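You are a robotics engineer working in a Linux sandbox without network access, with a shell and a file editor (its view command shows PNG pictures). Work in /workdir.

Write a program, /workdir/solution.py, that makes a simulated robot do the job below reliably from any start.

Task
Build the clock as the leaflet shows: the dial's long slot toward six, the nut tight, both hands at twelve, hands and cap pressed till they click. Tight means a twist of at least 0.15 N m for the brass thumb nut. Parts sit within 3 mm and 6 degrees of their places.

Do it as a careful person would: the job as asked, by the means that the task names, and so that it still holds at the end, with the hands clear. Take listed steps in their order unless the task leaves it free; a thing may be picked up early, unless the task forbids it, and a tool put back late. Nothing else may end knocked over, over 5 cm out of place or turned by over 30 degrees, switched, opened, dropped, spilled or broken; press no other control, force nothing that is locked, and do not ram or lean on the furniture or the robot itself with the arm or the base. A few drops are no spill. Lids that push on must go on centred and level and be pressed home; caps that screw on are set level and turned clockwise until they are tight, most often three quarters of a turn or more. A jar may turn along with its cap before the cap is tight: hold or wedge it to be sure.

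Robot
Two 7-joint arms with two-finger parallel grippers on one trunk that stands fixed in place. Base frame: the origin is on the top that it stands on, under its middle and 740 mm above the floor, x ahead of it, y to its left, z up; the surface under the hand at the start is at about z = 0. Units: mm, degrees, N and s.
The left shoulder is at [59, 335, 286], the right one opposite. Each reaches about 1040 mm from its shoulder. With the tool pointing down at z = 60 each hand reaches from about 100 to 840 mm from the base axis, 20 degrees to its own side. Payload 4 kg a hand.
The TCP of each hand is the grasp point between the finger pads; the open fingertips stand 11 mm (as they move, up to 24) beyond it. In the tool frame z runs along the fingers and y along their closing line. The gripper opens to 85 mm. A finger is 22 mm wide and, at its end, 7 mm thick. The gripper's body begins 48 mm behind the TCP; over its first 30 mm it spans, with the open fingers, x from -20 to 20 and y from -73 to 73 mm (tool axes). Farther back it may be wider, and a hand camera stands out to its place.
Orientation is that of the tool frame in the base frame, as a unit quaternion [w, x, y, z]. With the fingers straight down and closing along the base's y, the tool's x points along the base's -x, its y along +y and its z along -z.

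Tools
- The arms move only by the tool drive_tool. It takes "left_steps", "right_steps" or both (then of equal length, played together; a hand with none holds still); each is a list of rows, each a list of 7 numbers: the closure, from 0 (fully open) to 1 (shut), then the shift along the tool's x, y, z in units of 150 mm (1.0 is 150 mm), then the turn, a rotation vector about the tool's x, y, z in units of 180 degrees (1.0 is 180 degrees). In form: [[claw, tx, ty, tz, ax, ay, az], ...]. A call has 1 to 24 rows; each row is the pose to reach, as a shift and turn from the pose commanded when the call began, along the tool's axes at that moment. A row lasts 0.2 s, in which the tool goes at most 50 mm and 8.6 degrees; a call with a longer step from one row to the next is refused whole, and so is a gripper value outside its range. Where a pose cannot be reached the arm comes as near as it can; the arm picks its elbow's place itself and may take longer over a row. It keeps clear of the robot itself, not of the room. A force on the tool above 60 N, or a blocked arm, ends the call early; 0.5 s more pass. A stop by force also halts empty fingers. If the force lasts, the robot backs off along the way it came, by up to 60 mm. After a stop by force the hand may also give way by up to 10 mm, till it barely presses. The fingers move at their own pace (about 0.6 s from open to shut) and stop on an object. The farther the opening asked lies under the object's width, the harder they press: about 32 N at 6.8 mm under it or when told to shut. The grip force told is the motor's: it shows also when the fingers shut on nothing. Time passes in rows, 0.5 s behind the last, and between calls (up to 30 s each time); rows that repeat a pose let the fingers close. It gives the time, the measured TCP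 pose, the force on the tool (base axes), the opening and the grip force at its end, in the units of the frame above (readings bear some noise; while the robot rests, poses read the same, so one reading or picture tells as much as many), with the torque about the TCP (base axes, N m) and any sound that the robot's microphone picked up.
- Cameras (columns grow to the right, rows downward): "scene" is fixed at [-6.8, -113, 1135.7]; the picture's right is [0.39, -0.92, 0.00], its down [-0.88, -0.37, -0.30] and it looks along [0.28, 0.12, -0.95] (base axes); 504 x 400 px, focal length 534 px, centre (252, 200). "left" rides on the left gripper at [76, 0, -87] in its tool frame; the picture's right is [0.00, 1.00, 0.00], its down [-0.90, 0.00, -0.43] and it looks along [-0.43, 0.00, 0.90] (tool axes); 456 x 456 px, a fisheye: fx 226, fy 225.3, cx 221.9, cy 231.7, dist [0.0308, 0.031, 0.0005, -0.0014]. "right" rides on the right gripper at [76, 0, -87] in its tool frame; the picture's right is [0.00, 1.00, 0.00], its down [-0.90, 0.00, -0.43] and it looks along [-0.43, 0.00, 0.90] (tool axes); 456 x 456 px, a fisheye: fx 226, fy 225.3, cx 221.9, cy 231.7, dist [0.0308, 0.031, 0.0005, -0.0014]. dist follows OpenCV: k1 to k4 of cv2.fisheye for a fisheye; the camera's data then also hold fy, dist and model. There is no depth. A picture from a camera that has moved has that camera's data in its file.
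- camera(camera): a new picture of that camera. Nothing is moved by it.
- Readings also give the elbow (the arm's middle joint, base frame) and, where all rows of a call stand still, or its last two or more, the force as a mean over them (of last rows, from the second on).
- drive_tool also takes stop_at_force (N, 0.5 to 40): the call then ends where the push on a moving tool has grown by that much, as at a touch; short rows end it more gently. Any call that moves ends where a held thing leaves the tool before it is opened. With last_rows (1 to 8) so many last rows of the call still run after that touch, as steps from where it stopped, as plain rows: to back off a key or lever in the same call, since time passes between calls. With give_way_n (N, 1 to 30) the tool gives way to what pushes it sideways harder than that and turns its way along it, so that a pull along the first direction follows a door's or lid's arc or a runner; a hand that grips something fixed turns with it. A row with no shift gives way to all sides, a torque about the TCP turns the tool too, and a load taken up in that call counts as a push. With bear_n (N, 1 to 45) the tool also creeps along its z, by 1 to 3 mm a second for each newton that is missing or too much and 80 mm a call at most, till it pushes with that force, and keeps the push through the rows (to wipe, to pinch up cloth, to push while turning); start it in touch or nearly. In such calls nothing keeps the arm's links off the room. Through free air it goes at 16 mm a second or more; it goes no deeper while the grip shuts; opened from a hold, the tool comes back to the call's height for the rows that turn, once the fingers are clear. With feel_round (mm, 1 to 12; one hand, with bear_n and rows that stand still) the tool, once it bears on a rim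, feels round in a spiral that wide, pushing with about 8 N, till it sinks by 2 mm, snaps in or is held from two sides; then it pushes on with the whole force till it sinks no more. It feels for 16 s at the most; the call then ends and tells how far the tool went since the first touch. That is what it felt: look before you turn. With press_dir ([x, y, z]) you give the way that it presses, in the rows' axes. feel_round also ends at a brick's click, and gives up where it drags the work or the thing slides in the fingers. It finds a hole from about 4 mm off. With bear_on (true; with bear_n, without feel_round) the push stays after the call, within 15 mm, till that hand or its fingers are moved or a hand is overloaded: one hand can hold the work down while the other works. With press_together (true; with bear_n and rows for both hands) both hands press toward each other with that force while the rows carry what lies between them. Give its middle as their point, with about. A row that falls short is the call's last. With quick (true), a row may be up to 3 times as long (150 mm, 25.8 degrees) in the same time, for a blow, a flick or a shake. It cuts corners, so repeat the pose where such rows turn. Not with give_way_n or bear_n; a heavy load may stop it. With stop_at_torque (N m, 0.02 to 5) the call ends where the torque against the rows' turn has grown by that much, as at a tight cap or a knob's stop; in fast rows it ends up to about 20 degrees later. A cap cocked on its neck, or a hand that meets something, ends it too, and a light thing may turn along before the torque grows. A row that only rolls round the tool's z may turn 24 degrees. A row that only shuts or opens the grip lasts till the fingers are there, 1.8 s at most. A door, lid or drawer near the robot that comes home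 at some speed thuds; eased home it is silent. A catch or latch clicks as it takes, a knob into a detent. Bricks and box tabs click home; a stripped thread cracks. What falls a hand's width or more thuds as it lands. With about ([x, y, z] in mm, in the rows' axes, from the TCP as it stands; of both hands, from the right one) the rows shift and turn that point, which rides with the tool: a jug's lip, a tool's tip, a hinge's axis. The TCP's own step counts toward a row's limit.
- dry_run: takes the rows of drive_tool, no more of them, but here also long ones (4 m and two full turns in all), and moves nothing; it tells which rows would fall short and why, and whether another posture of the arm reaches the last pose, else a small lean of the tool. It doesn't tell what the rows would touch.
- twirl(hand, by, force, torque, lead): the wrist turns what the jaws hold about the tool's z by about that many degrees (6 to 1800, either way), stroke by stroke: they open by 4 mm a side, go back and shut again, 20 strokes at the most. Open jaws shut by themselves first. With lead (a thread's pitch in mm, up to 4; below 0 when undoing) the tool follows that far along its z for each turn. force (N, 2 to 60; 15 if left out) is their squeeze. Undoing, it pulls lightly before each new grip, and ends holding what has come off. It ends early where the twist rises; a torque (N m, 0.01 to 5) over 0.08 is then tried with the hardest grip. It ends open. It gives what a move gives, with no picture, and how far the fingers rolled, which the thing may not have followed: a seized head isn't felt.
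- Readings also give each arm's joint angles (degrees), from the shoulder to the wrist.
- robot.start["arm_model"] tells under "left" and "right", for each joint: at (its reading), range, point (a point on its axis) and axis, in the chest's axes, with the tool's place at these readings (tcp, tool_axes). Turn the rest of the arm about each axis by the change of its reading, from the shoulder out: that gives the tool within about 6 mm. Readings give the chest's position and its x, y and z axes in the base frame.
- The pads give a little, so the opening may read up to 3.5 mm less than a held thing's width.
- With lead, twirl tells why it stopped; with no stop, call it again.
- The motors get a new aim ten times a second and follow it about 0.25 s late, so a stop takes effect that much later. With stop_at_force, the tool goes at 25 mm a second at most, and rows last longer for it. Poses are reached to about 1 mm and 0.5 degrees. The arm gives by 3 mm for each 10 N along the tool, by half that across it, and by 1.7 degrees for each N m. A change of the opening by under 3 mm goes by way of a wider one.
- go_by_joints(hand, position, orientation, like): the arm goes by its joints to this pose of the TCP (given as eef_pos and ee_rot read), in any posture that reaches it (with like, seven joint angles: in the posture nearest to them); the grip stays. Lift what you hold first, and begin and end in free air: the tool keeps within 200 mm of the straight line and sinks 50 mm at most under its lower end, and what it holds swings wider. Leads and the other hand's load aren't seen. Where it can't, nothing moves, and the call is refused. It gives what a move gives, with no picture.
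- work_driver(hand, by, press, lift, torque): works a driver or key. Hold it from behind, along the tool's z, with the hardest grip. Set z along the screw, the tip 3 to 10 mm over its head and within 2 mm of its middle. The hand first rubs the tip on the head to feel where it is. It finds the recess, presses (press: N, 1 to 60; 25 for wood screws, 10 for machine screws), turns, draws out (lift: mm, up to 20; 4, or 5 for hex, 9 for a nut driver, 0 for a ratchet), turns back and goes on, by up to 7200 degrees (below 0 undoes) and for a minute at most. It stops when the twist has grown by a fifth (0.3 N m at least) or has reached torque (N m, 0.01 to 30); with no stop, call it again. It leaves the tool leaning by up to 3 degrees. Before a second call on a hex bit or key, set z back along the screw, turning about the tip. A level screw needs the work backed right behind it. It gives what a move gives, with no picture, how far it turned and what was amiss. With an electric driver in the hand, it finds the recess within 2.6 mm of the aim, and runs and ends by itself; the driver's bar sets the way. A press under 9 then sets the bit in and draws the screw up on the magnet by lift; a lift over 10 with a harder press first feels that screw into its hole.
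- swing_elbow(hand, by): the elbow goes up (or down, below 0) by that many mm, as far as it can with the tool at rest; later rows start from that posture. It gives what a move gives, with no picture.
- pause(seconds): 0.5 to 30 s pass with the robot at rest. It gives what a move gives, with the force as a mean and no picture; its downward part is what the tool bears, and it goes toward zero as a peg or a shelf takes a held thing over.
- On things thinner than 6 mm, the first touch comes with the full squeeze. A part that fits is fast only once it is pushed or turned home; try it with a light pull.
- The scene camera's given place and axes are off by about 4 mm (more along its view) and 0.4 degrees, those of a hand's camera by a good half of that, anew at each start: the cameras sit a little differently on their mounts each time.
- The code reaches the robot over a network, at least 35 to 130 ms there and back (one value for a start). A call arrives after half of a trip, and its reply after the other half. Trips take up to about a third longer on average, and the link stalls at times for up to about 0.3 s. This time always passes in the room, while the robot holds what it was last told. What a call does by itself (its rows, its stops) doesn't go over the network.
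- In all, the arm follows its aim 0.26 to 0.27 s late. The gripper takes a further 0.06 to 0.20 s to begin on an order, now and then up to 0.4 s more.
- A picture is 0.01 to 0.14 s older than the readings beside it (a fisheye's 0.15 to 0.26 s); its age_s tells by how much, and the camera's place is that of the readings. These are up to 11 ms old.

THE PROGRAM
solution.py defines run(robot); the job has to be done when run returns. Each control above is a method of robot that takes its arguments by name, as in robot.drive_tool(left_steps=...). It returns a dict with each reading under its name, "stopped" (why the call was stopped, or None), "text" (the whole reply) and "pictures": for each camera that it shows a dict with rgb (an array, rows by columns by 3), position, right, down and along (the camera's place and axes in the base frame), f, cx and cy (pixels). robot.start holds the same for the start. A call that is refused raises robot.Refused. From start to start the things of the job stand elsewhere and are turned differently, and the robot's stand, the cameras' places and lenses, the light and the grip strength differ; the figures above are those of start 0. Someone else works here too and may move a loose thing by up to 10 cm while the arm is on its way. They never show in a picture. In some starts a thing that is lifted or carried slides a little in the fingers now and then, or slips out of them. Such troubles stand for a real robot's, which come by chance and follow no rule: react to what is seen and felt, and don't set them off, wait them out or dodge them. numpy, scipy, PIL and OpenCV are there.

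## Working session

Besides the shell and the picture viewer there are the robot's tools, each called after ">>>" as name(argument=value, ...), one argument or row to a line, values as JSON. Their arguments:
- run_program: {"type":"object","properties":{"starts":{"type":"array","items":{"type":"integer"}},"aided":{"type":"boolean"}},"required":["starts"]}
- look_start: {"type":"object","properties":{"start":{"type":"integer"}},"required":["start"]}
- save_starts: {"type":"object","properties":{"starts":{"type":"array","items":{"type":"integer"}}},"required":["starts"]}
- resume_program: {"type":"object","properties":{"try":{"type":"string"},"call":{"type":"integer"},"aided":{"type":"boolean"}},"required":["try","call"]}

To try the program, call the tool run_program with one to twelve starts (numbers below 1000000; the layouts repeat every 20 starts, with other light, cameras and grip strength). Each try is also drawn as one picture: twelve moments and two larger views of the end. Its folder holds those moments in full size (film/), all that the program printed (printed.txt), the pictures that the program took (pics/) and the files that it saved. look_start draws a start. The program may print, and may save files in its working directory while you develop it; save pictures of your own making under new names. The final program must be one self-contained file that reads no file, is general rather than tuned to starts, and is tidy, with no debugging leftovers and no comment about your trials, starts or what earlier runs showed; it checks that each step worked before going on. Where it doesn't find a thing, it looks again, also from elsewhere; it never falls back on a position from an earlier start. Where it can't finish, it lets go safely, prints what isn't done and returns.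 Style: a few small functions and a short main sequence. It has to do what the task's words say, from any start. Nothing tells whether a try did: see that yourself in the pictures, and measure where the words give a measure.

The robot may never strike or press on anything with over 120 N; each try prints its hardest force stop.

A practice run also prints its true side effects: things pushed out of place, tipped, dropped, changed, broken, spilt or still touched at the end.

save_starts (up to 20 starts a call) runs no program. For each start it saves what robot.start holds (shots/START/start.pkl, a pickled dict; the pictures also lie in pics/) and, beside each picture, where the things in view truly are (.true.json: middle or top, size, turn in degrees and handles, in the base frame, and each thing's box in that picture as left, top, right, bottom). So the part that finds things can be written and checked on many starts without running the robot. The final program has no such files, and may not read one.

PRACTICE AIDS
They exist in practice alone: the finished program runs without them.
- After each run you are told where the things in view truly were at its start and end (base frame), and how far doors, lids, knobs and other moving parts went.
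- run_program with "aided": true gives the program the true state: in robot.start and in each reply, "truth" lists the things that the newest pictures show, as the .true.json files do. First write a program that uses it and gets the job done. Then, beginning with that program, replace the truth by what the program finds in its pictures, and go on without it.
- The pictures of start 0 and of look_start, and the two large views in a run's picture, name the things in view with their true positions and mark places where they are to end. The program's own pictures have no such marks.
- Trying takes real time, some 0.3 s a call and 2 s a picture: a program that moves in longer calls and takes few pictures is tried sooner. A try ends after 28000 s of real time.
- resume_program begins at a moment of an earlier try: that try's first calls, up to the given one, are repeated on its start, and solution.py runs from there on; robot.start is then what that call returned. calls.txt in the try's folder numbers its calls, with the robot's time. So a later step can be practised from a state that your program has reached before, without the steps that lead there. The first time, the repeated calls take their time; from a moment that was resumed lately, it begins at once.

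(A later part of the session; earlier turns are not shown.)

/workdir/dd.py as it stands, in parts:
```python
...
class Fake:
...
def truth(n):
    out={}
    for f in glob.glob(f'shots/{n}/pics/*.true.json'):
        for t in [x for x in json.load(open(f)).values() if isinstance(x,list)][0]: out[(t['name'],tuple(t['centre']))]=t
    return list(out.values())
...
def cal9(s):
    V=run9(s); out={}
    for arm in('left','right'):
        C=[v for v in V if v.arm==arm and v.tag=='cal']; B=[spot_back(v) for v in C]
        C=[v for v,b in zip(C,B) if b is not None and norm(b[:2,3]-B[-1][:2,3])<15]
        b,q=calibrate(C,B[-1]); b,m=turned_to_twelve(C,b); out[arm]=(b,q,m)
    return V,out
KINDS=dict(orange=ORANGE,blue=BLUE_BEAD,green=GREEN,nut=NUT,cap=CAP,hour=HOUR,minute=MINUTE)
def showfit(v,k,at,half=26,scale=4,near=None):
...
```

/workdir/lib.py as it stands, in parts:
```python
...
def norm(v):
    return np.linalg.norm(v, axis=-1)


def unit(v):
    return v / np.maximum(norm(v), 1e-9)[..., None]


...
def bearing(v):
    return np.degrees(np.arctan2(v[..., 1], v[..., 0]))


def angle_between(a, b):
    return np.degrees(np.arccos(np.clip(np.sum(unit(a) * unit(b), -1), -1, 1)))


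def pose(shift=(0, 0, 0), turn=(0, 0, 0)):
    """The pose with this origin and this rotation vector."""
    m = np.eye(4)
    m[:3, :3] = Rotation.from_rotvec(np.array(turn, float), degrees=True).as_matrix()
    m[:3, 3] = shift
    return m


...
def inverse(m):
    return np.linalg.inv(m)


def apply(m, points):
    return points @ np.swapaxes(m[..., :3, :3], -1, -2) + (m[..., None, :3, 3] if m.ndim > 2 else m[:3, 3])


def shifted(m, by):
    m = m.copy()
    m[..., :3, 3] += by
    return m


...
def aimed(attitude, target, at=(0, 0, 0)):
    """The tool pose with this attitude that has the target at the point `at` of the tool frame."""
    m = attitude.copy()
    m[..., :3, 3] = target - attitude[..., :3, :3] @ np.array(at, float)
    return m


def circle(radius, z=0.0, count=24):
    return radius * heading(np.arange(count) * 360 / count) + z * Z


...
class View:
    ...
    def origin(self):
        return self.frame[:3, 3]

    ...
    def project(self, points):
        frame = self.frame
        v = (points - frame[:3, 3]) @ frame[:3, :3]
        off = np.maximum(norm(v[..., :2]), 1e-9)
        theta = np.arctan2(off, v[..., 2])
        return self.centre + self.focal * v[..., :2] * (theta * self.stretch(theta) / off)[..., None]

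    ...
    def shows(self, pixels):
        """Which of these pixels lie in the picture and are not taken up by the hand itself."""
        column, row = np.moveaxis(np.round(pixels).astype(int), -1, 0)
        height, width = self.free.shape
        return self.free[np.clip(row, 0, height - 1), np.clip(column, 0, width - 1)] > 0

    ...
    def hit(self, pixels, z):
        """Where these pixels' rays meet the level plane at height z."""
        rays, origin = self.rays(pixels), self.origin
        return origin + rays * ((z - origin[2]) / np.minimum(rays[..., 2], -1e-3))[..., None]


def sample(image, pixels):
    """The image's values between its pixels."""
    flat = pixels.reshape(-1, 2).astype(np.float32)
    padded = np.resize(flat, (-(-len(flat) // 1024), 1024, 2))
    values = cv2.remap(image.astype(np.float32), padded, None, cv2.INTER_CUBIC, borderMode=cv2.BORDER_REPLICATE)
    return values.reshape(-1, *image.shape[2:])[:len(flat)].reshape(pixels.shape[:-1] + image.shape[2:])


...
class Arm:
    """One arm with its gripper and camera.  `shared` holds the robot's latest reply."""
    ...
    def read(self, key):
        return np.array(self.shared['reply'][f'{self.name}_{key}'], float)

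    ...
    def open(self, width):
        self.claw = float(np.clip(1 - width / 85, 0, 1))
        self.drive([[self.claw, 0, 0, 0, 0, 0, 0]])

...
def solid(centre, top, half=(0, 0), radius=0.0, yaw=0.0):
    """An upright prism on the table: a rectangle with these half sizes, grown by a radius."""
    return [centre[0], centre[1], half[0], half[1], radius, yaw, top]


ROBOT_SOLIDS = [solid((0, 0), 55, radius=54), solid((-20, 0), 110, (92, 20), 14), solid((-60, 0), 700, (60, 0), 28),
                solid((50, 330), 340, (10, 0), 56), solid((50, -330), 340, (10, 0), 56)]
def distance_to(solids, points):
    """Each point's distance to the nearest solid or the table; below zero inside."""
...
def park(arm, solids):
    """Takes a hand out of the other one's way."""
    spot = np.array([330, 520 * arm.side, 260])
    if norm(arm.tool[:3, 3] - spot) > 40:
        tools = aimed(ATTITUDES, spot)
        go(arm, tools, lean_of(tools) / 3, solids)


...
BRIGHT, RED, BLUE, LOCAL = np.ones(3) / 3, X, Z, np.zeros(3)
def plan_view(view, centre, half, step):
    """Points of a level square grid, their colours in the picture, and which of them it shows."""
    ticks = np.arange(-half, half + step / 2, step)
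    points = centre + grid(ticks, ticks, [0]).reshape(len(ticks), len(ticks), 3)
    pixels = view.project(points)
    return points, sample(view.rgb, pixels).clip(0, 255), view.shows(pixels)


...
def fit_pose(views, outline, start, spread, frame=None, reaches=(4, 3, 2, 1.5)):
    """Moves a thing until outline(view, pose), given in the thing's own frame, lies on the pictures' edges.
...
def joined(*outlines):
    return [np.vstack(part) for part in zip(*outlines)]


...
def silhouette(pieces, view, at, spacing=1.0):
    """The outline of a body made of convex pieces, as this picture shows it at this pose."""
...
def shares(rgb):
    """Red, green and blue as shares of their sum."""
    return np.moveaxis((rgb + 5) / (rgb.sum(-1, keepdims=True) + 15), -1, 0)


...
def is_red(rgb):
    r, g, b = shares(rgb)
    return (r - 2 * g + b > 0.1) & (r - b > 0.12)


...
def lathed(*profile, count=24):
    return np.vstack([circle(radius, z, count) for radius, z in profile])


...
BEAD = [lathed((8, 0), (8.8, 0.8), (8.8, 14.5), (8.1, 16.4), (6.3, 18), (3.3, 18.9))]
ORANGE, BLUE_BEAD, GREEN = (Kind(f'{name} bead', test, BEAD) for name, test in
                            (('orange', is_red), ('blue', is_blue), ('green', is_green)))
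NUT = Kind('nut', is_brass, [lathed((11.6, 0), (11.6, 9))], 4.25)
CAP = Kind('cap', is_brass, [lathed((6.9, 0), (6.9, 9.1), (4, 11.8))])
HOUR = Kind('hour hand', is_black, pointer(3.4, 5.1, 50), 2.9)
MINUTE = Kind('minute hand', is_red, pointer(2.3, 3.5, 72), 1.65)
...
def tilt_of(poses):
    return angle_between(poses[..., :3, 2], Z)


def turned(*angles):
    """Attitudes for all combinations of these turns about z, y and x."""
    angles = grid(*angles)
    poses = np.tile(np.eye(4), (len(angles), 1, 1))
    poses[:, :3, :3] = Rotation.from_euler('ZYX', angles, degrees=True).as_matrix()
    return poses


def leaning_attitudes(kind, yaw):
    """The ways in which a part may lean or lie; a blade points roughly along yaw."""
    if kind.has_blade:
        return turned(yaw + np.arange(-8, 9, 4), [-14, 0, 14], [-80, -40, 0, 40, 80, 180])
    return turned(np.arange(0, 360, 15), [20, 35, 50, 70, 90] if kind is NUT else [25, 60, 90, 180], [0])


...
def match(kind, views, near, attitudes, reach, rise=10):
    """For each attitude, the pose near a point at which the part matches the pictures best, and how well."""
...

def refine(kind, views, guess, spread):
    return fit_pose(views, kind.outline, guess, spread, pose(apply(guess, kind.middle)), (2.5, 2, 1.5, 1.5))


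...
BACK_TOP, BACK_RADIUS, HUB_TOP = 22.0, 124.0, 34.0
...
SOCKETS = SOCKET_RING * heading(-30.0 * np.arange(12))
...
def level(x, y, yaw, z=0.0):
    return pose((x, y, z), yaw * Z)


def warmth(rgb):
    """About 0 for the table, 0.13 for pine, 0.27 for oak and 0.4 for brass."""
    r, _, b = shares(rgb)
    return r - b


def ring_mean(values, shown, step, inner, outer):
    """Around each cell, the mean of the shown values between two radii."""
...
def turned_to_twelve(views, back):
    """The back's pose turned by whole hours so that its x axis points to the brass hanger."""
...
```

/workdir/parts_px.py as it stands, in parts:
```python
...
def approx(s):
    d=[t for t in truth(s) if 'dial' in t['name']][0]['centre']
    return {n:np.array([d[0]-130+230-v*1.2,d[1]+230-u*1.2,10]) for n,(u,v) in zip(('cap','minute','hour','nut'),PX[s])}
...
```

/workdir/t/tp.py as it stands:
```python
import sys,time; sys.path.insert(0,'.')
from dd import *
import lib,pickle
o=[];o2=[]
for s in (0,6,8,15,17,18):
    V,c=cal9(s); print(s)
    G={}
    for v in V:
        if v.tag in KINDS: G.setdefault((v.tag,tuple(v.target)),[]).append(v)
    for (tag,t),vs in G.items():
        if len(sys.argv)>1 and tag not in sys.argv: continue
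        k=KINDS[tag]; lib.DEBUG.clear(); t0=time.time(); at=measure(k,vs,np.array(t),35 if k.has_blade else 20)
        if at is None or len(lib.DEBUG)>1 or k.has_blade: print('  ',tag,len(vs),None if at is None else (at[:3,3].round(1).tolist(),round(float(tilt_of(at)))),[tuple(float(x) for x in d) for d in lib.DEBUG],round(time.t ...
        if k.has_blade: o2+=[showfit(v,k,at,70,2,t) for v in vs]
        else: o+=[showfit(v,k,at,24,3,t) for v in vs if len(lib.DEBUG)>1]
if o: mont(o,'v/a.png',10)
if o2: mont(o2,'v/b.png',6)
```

View /workdir/v/a.png

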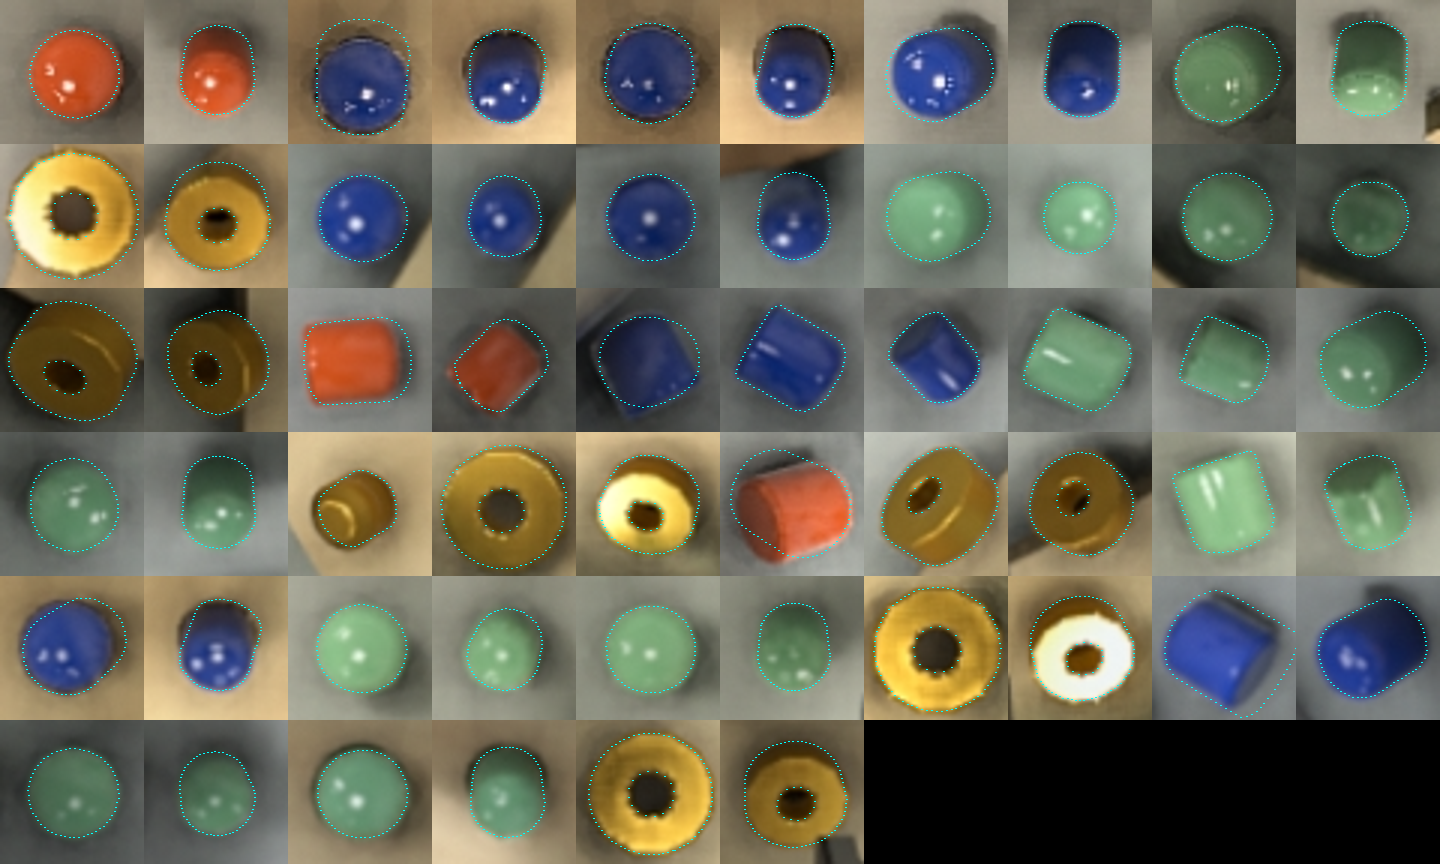

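```bash
cd /workdir; python3 - <<'E'
s=open('src/e_parts.py').read()
i=s.index('def refine')
s=s[:i]+'''def refine(kind, views, guess, rise=3.0, tipping=0.01):
    spread = (3, 3, rise, tipping, tipping, 10 if kind.has_blade else 0.01)
    return fit_pose(views, kind.outline, guess, spread, guess @ pose(kind.middle), (2.5, 2, 1.5, 1.5))


def upright_attitudes(kind):
    return turned(np.arange(0, 360 if kind.has_blade else 1, 3), [0], [0])


def oddness(kind, tilt):
    """How unlikely a part is to rest at this tilt."""
    if kind.has_blade or kind is NUT or abs(tilt - 90) < 12:
        return 0.1
    return 0.2 if kind is CAP and tilt > 168 else 0.35


def measure(kind, views, near, reach=20):
    """A part's pose from close pictures; None if they don't show it near that point."""
    poses, scores = match(kind, views, near, upright_attitudes(kind), reach)
    if scores.max() < 0.36:
        return None
    guess = poses[scores.argmax()]
    best, share = refine(kind, views, guess)
    best_score = share + scores.max()
    DEBUG.append((0, round(share, 2), round(float(scores.max()), 2)))  # DEBUG
    if share < 0.88:
        poses, scores = match(kind, views, apply(guess, kind.centre), leaning_attitudes(kind, bearing(guess[:3, 0])), 14)
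        for _ in range(3):
            guess = poses[scores.argmax()]
            at, share = refine(kind, views, guess, tipping=10)
            score = share + scores.max() - oddness(kind, tilt_of(at))
            DEBUG.append((round(float(tilt_of(at))), round(share, 2), round(float(scores.max()), 2)))  # DEBUG
            if score > best_score:
                best, best_score = at, score
            scores[angle_between(poses[:, :3, 2], guess[:3, 2]) < 30] = 0
    return best if best_score > 1.1 else None


def measure_held(kind, view, grip):
    """A held part's pose in the tool frame, starting from what it was, and the share of its outline seen there."""
    guess = view.tool @ grip
    turns = turned(np.arange(-24, 25, 3), [-12, 0, 12], [0]) if kind.has_blade else turned([0], [0], [0])
    poses, scores = match(kind, [view], apply(guess, kind.centre), guess @ turns, 12 if kind.has_blade else 5, 0)
    guess = poses[scores.argmax()]
    ray = unit(apply(guess, kind.middle) - view.origin)
    guess = shifted(guess, ray * (apply(view.tool @ grip, kind.middle) - apply(guess, kind.middle))[2] / ray[2])
    spread = (2, 1, 0.2, 0.3, 3, 10 if kind.has_blade else 0.01)
    at, share = fit_pose([view], kind.outline, guess, spread, aimed(view.tool, apply(guess, kind.middle)), (2.5, 2, 1.5, 1.5))
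    return inverse(view.tool) @ at, share
DEBUG = []  # DEBUG
'''
s=s.replace("turned(yaw + np.arange(-8, 9, 4), [-14, 0, 14]","turned(yaw + np.add.outer([0, 180], np.arange(-10, 11, 5)).ravel(), [-14, 0, 14]")
open('src/e_parts.py','w').write(s)
s=open('src/f_back.py').read()
s+='''

DIAL_RADIUS, DIAL_THICKNESS = 75.0, 4.0
DISC = lathed((DIAL_RADIUS, 0), (DIAL_RADIUS, DIAL_THICKNESS), count=120)


def oval(angle, middle, length, width):
    """The outline of a mark on the dial that lies along a spoke."""
    spokes, at = circle(1, 0, 12), level(0, 0, angle, DIAL_THICKNESS)
    tangents = unit(np.cross(Z, spokes) * [length, width, 0]) @ at[:3, :3].T
    return apply(at, middle * X + spokes * [length, width, 0]), tangents, np.resize(RED, spokes.shape)


MARKS = [oval(180, 34.5, 9.5, 2.1)] + [oval(side * angle, *size) for side in (1, -1) for angle, *size in
                                       ((15.6, 47.2, 3.2, 3.2), (68, 48.5, 6, 2), (144, 46.3, 6, 2))]


def dial_outline(view, at):
    """The dial's rim and marks.  Its x axis points away from the long slot."""
    return joined(silhouette([DISC], view, at, 5), *MARKS)


def is_teal(rgb):
    r, g, b = shares(rgb)
    return np.minimum(g, b) - r > 0.06


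def dial_turn(views, centre):
    """The dial's pose with its foot here, turned so that its marks lie on dark places."""
    options = np.array([level(*centre[:2], yaw, centre[2]) for yaw in range(360)])
    points, tangents, _ = joined(*MARKS)
    outward = np.cross(tangents, Z)
    contrast = np.zeros(len(options))
    for view in views:
        inner, outer = (view.project(apply(options, points + step * outward)) for step in (-1.5, 3))
        rise = np.log(sample(view.rgb[..., 0], outer).clip(20) / sample(view.rgb[..., 0], inner).clip(20))
        contrast += np.mean(rise.clip(-0.3, 0.3) * view.shows(inner) * view.shows(outer), 1)
    return options[contrast.argmax()]


def spot_dial(view, foot=36.0):
    """The rough pose of the dial; None if the picture lacks it."""
    points, rgb, shown = plan_view(view, view.origin * [1, 1, 0] + (foot + DIAL_THICKNESS) * Z, 380, 2.5)
    teal = is_teal(rgb)
    score = sum(sign * ring_mean(teal, shown, 2.5, *radii) for sign, *radii in ((1, 64, 74), (-1, 78, 90), (-1, 0, 55)))
    if score.max() < 0.35:
        return None
    return dial_turn([view], points[np.unravel_index(score.argmax(), score.shape)] - DIAL_THICKNESS * Z)


def best_sighting(views, spot, outline):
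    """Where one of these pictures shows the back or the dial best; None if none does."""
    fits = [(fit_pose([view], outline, guess, (10, 10, 10, 1, 1, 10), reaches=(6, 4, 2, 1.5)), guess[2, 3])
            for view in views for guess in [spot(view)] if guess is not None]
    DEBUG.append([(f[0][0][:3, 3].round().tolist(), round(float(bearing(f[0][0][:3, 0]))), round(float(f[0][1]), 2)) for f in fits])  # DEBUG
    (at, share), z = max(fits, key=lambda fit: fit[0][1], default=((None, 0), 0))
    return level(*at[:2, 3], bearing(at[:3, 0]), z) if share > 0.55 else None
'''
open('src/f_back.py','w').write(s)
E
cat > src/g_bench.py <<'E'


# ---------------------------------------------------------------- what lies where

BOARD_TOP, DIMPLE_FLOOR, SHAFT_TOP = 12.0, 9.0, 66.5
KINDS = (NUT, ORANGE, BLUE_BEAD, GREEN, HOUR, MINUTE, CAP)


@dataclass(eq=False)
class Sighting:
    """A patch in a part's colour and size, and how many pictures show it there."""
    kind: Kind
    point: np.ndarray
    views: list
    count: int = 1

    @cached_property
    def likeness(self):
        showing = [view for view in self.views if view.shows(view.project(self.point))]
        nearest = sorted(showing, key=lambda view: norm(view.origin - self.point))[:2]
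        return match(self.kind, nearest, self.point, upright_attitudes(self.kind)[::2], 14)[1].max()


def patches(view, kinds):
    """The kind and the middle, as if it lay on the table, of each patch that may be a part."""
    reach = 1.35 * view.origin[2]
    points, rgb, shown = plan_view(view, view.origin * [1, 1, 0] + 10 * Z, reach, 1.2)
    shown &= norm((points - view.origin)[..., :2]) < reach
    for kind in kinds:
        mask = cv2.morphologyEx((kind.coloured(rgb) & shown).astype(np.uint8), cv2.MORPH_CLOSE, np.ones((3, 3)))
        for contour in cv2.findContours(mask, cv2.RETR_LIST, cv2.CHAIN_APPROX_NONE)[0]:
            middle, sides, _ = cv2.minAreaRect(points[contour[:, 0, 1], contour[:, 0, 0], :2].astype(np.float32))
            length = kind.points[:, 0].max() + kind.radius
            if 0.55 * length < max(sides) < length + 1.5 * kind.height + 8 and 0.7 < min(sides) / kind.radius < 3.6:
                yield kind, np.array([*middle, 10])


class Bench:
    """The two arms, what they have seen, and how far the clock is built."""

    def __init__(self, robot):
        shared = {'reply': robot.start}
        self.arms = [Arm(robot, name, shared) for name in ('left', 'right')]
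        self.back = self.stand = None
        self.dial_is_on = False
        self.filled, self.mounted = [], []
        self.overviews, self.sightings = [], []

    def on_back(self, point):
        return np.inf if self.back is None else norm(point[:2] - self.back[:2, 3])

    def floor(self, point):
        """The height of the clock at this place; 0 beside it."""
        if self.dial_is_on and self.on_back(point) < DIAL_RADIUS:
            return HUB_TOP + DIAL_THICKNESS
        return BACK_TOP if self.on_back(point) < BACK_RADIUS else 0.0

    def solids(self, target=None):
        """What a hand has to keep clear of, but for the part at `target`."""
        solids = list(ROBOT_SOLIDS)
        if self.back is not None:
            centre = self.back[:3, 3]
            solids += [solid(centre, BACK_TOP, radius=BACK_RADIUS + 2), solid(centre, SHAFT_TOP + 6, radius=9)]
            solids += [solid(centre, HUB_TOP + DIAL_THICKNESS, radius=DIAL_RADIUS + 2 if self.dial_is_on else 24)]
            solids += [solid(apply(self.back, SOCKETS[hour]), 36, radius=11) for hour in self.filled]
            if HOUR in self.mounted:
                solids += [solid(apply(self.back, 36 * X), 60, (36, 0), 6, bearing(self.back[:3, 0]))]
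        if self.stand is not None:
            solids += [solid(self.stand[:3, 3], 44, radius=32 if self.dial_is_on else DIAL_RADIUS + 2)]
            far = max(self.stand[0, 3] + 100, 0 if target is None else target[0] + 24)
            solids += [solid((far + step + 500, 0), top, (500, 2000)) for step, top in ((0, 75), (55, 150), (100, 330))]
        return solids + [solid(s.point, s.kind.height + BOARD_TOP * (s.kind.pieces is not BEAD) + 1, radius=s.kind.radius + 3)
                         for s in self.sightings if s.count > 1 and not s.kind.has_blade
                         and (target is None or norm(s.point[:2] - target[:2]) > 16)]

    def is_built_in(self, point):
        """Whether a patch here belongs to the clock itself."""
        x, y, _ = apply(inverse(self.back), point)
        on_shaft = np.hypot(x, y) < 30 or (HOUR in self.mounted and -20 < x < 85 and abs(y) < 25)
        return (on_shaft or np.hypot(x - BACK_RADIUS - 12, y) < 16
                or any(np.hypot(*(SOCKETS[hour, :2] - (x, y))) < 14 for hour in self.filled))

    def notice(self, views, centre=np.zeros(3), radius=2000):
        """Renews the sightings about a point from new pictures."""
        def covered(point):
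            return norm(point[:2] - centre[:2]) < radius and any(view.shows(view.project(point)) for view in views)

        fresh = []
        for view in views:
            for kind, point in patches(view, [kind for kind in KINDS if kind not in self.mounted]):
                raised = (view.hit(view.project(point), z + 6) for z in (HUB_TOP + DIAL_THICKNESS, BACK_TOP))
                point = next((p for p in raised if self.floor(p) + 7 > p[2]), point)
                if not covered(point) or self.is_built_in(point) or distance_to(ROBOT_SOLIDS, point[None] + 20 * Z)[0] < -5:
                    continue
                same = next((s for s in fresh if s.kind is kind and norm(s.point - point) < 16), None)
                if same is None:
                    fresh.append(Sighting(kind, point, views))
                else:
                    same.count += 1
                    same.point += (point - same.point) / same.count
        self.sightings = [s for s in self.sightings if not covered(s.point)] + fresh

    def forget(self, point, radius=20):
        self.sightings = [s for s in self.sightings if norm(s.point[:2] - point[:2]) > radius]

    def take(self, arm):
        """Makes room for this arm."""
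        park(self.arms[arm is self.arms[0]], self.solids())
        return arm


def boards_near(views, centre, half=60, step=4):
    """Solids for the cells about a point in which all pictures show a pine board."""
    pine, seen = True, False
    for view in views:
        points, rgb, shown = plan_view(view, centre * [1, 1, 0] + BOARD_TOP * Z, half, step)
        pine, seen = pine & ((warmth(rgb) > 0.08) & ~is_red(rgb) | ~shown), seen | shown
    return points[pine & seen]
E
cat > t/ts.py <<'E'
import sys,time; sys.path.insert(0,'.')
from dd import *
import lib
from parts_px import approx
for s in (0,6,8,15,17,18):
    V,c=cal9(s); O=[v for v in V if v.tag=='over']; f=Fake(s); B=Bench(f); lib.DEBUG.clear(); t0=time.time()
    B.back=best_sighting(O,spot_back,back_outline); B.stand=best_sighting(O,spot_dial,dial_outline); print(s,lib.DEBUG,round(time.time()-t0,1))
    B.back=turned_to_twelve(O,B.back)[0]
    D=[v for v in V if v.tag=='dial']; d,q=fit_pose(D,dial_outline,dial_turn(D,B.stand[:3,3]),(5,5,3,.01,.01,5)); print('  dial',d[:3,3],bearing(d[:3,0]).round(1),round(q,2))
    t0=time.time(); B.notice(O); t1=time.time(); T=truth(s); P=approx(s)
    for k in lib.KINDS:
        tp=[np.array(t['centre']) for t in T if k.name.split()[0] in t['name'] and 'bead' in t['name']] or [P[k.name.split()[0]]]
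        S=sorted([x for x in B.sightings if x.kind is k],key=lambda x:-x.likeness)
        print('  ',k.name,' '.join(f"{'*' if min(norm((x.point-p)[:2]) for p in tp)<(45 if k.has_blade else 18) else str(x.point[:2].round().astype(int).tolist())}{x.count}:{x.likeness:.2f}" for x in S[:len(tp)+4]),len(S))
    print('  ',round(t1-t0,1),round(time.time()-t1,1))
E
sed -i 's/^KINDS=dict/KD=dict/' dd.py; sed -i 's/KINDS\[/KD[/; s/in KINDS/in KD/' t/tp.py; python3 build.py; time python3 t/ts.py
```

```text
0 [[([254.0, -73.0, 0.0], -8, 0.89), ([255.0, -72.0, 0.0], -8, 0.93), ([251.0, -73.0, 1.0], -8, 0.98), ([253.0, -82.0, 1.0], -4, 0.28)], [([420.0, -398.0, 33.0], 0, 0.88), ([414.0, -397.0, 34.0], 0, 0.89), ([413.0, -392.0, 32.0], 0, 0.97)]] 1.4
  dial [ 411.95 -395.13   34.68] 0.4 0.85
   nut *3:0.68 [350, -325]1:0.26 2
   orange bead *4:0.86 [161, -109]1:0.46 [191, -149]1:0.46 [238, -170]1:0.38 [176, -11]1:0.36 7
   blue bead *3:0.81 *4:0.80 *4:0.76 3
   green bead *3:0.77 *2:0.76 *3:0.73 *3:0.71 *4:0.70 *3:0.65 *3:0.58 *3:0.55 [581, -211]1:0.29 9
   hour hand *3:0.79 [726, -437]1:0.35 [561, 132]1:0.34 [569, -209]1:0.24 [587, 242]1:0.23 7
   minute hand *2:0.77 1
   cap *2:0.77 [433, -255]3:0.46 [352, -84]1:0.45 [345, -34]1:0.44 [374, -77]1:0.25 5
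   3.3 8.8
6 [[([251.0, -129.0, 0.0], 0, 0.85), ([254.0, -128.0, -1.0], 0, 0.82), ([233.0, -107.0, 1.0], 0, 0.99), ([234.0, -113.0, 0.0], 3, 0.31)], [([314.0, -448.0, 37.0], 2, 0.98), ([314.0, -448.0, 33.0], 0, 0.91), ([314.0, -444.0, 33.0], 0, 0.89), ([319.0, -444.0, 31.0], -1, 0.94)]] 1.6
  dial [ 314.54 -444.66   34.81] 0.2 0.88
   nut *2:0.77 [389, -124]1:0.31 [201, -367]1:0.24 3
   orange bead *2:0.84 [545, -38]1:0.25 [489, -77]1:0.22 [751, -227]1:0.16 [569, -114]1:0.13 6
   blue bead *3:0.86 *2:0.84 *2:0.77 3
   green bead *1:0.80 *2:0.80 *1:0.76 *2:0.74 *4:0.71 *2:0.70 *4:0.60 *4:0.51 [650, -50]1:0.27 [546, 4]1:0.24 [491, -12]1:0.22 [525, -61]1:0.22 15
   hour hand *3:0.81 [331, -290]1:0.33 [437, 356]1:0.31 [571, -134]1:0.30 [455, -258]2:0.29 21
   minute hand *2:0.89 1
   cap *1:0.59 [372, -290]2:0.52 [651, -364]1:0.35 [348, -129]1:0.32 [285, -18]1:0.30 9
   2.8 23.7
8 [[([250.0, -143.0, -0.0], -3, 0.84), ([252.0, -143.0, -1.0], -3, 0.77), ([248.0, -144.0, 2.0], -3, 0.99), ([250.0, -145.0, -1.0], -3, 0.82)], [([318.0, -453.0, 30.0], 0, 0.79), ([312.0, -449.0, 33.0], 0, 0.8), ([312.0, -445.0, 33.0], 0, 0.84), ([316.0, -444.0, 32.0], 0, 0.96)]] 1.6
  dial [ 313.28 -445.53   34.82] 0.1 0.88
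   nut *4:0.59 [142, -390]4:0.43 2
   orange bead *4:0.55 [497, -75]1:0.23 [581, -273]1:0.20 [676, -149]1:0.15 [587, -111]1:0.11 5
   blue bead *4:0.77 *3:0.73 *3:0.58 3
   green bead *2:0.81 *2:0.80 *2:0.77 *4:0.68 *3:0.61 *3:0.56 *3:0.52 *4:0.50 [658, -42]1:0.24 [533, -55]1:0.24 [497, -9]1:0.23 11
   hour hand *3:0.87 [451, -542]1:0.33 [551, -257]1:0.32 [445, 132]1:0.31 [303, -263]1:0.30 20
   minute hand *4:0.88 1
   cap *4:0.84 [330, -193]1:0.49 [338, -98]2:0.47 [308, -351]4:0.46 [242, -247]1:0.46 7
   2.8 20.8
15 [[([341.0, -217.0, 1.0], -8, 0.34), ([353.0, -223.0, -4.0], -6, 0.38), ([305.0, -204.0, 0.0], 0, 0.98), ([306.0, -205.0, 2.0], 0, 0.94), ([306.0, -220.0, 2.0], -7, 0.37), ([294.0, -224.0, 4.0], 7, 0.4)], [([414.0, -551.0, 30.0], 1, 0.8), ([413.0, -545.0, 34.0], 0, 0.94), ([419.0, -546.0, 32.0], -86, 0.82)]] 1.7
  dial [ 412.17 -545.48   34.94] 0.1 0.78
   nut *1:0.56 [487, -225]1:0.26 2
   orange bead *3:0.78 [635, -112]1:0.29 [635, -203]1:0.22 3
   blue bead *2:0.86 *4:0.83 *3:0.83 [624, -110]1:0.33 4
   green bead *4:0.78 *4:0.73 *4:0.72 *4:0.72 *2:0.72 *3:0.72 *4:0.60 *3:0.46 [617, -140]1:0.31 [721, -146]1:0.28 [718, -118]1:0.22 [639, -139]1:0.21 14
   hour hand *2:0.53 [308, 161]1:0.38 [369, -507]1:0.33 [309, 433]1:0.27 [564, 23]1:0.27 7
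   minute hand *2:0.78 1
   cap *2:0.70 [399, -390]3:0.50 [254, -118]1:0.41 [304, -307]1:0.39 [348, -128]1:0.37 10
   3.0 8.4
17 [[([366.0, -141.0, -1.0], -9, 0.43), ([373.0, -146.0, 0.0], -4, 0.86), ([372.0, -149.0, -0.0], -4, 0.89), ([373.0, -149.0, 0.0], -4, 0.96)], [([416.0, -452.0, 34.0], -2, 0.87), ([413.0, -449.0, 34.0], 0, 0.89), ([414.0, -447.0, 32.0], 0, 0.9)]] 1.7
  dial [ 413.02 -446.96   34.12] -0.1 0.69
   nut *2:0.70 [304, -445]3:0.36 [451, -205]1:0.27 [413, -239]1:0.25 [457, -107]1:0.24 7
   orange bead *3:0.86 [205, -352]1:0.36 [632, -103]1:0.30 3
   blue bead *3:0.82 *2:0.80 *2:0.67 3
   green bead *3:0.77 *2:0.77 *3:0.74 *3:0.71 *3:0.69 *4:0.61 *3:0.60 *4:0.47 [594, -249]1:0.31 [718, -28]1:0.25 [567, 202]1:0.20 11
   hour hand *4:0.80 [731, -424]1:0.42 [551, 61]1:0.34 [709, -489]1:0.30 [615, -100]1:0.29 10
   minute hand *4:0.48 1
   cap *5:0.74 [282, -190]2:0.54 [456, -354]2:0.51 [290, -91]2:0.50 [470, -156]2:0.49 14
   2.8 9.4
18 [[([352.0, -29.0, 0.0], 0, 0.83), ([352.0, -29.0, 1.0], 0, 0.98), ([351.0, -30.0, 0.0], 0, 0.88), ([352.0, -39.0, -0.0], 5, 0.39)], [([421.0, -331.0, 33.0], 3, 0.86), ([416.0, -329.0, 34.0], 4, 0.92)]] 1.6
  dial [ 415.71 -328.89   34.63] 3.9 0.86
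   nut *2:0.73 [277, -257]2:0.33 [450, -32]1:0.22 3
   orange bead *4:0.85 [314, -219]1:0.57 [625, 87]1:0.25 [735, -107]1:0.22 4
   blue bead *4:0.84 *4:0.80 *3:0.63 3
   green bead *2:0.78 *2:0.74 *4:0.74 *4:0.72 *3:0.70 *3:0.69 *3:0.67 *3:0.62 [631, 48]1:0.40 [638, 96]1:0.19 [634, 128]1:0.13 11
   hour hand *2:0.57 [554, 195]1:0.28 [517, 436]1:0.28 [551, -281]1:0.27 [736, -219]1:0.25 10
   minute hand *2:0.86 1
   cap *2:0.81 [394, -216]2:0.49 [437, -79]2:0.46 [436, 20]1:0.45 [449, -31]2:0.42 8
   2.6 12.8
real	2m5.032s
user	2m1.021s
sys	0m1.155s
```

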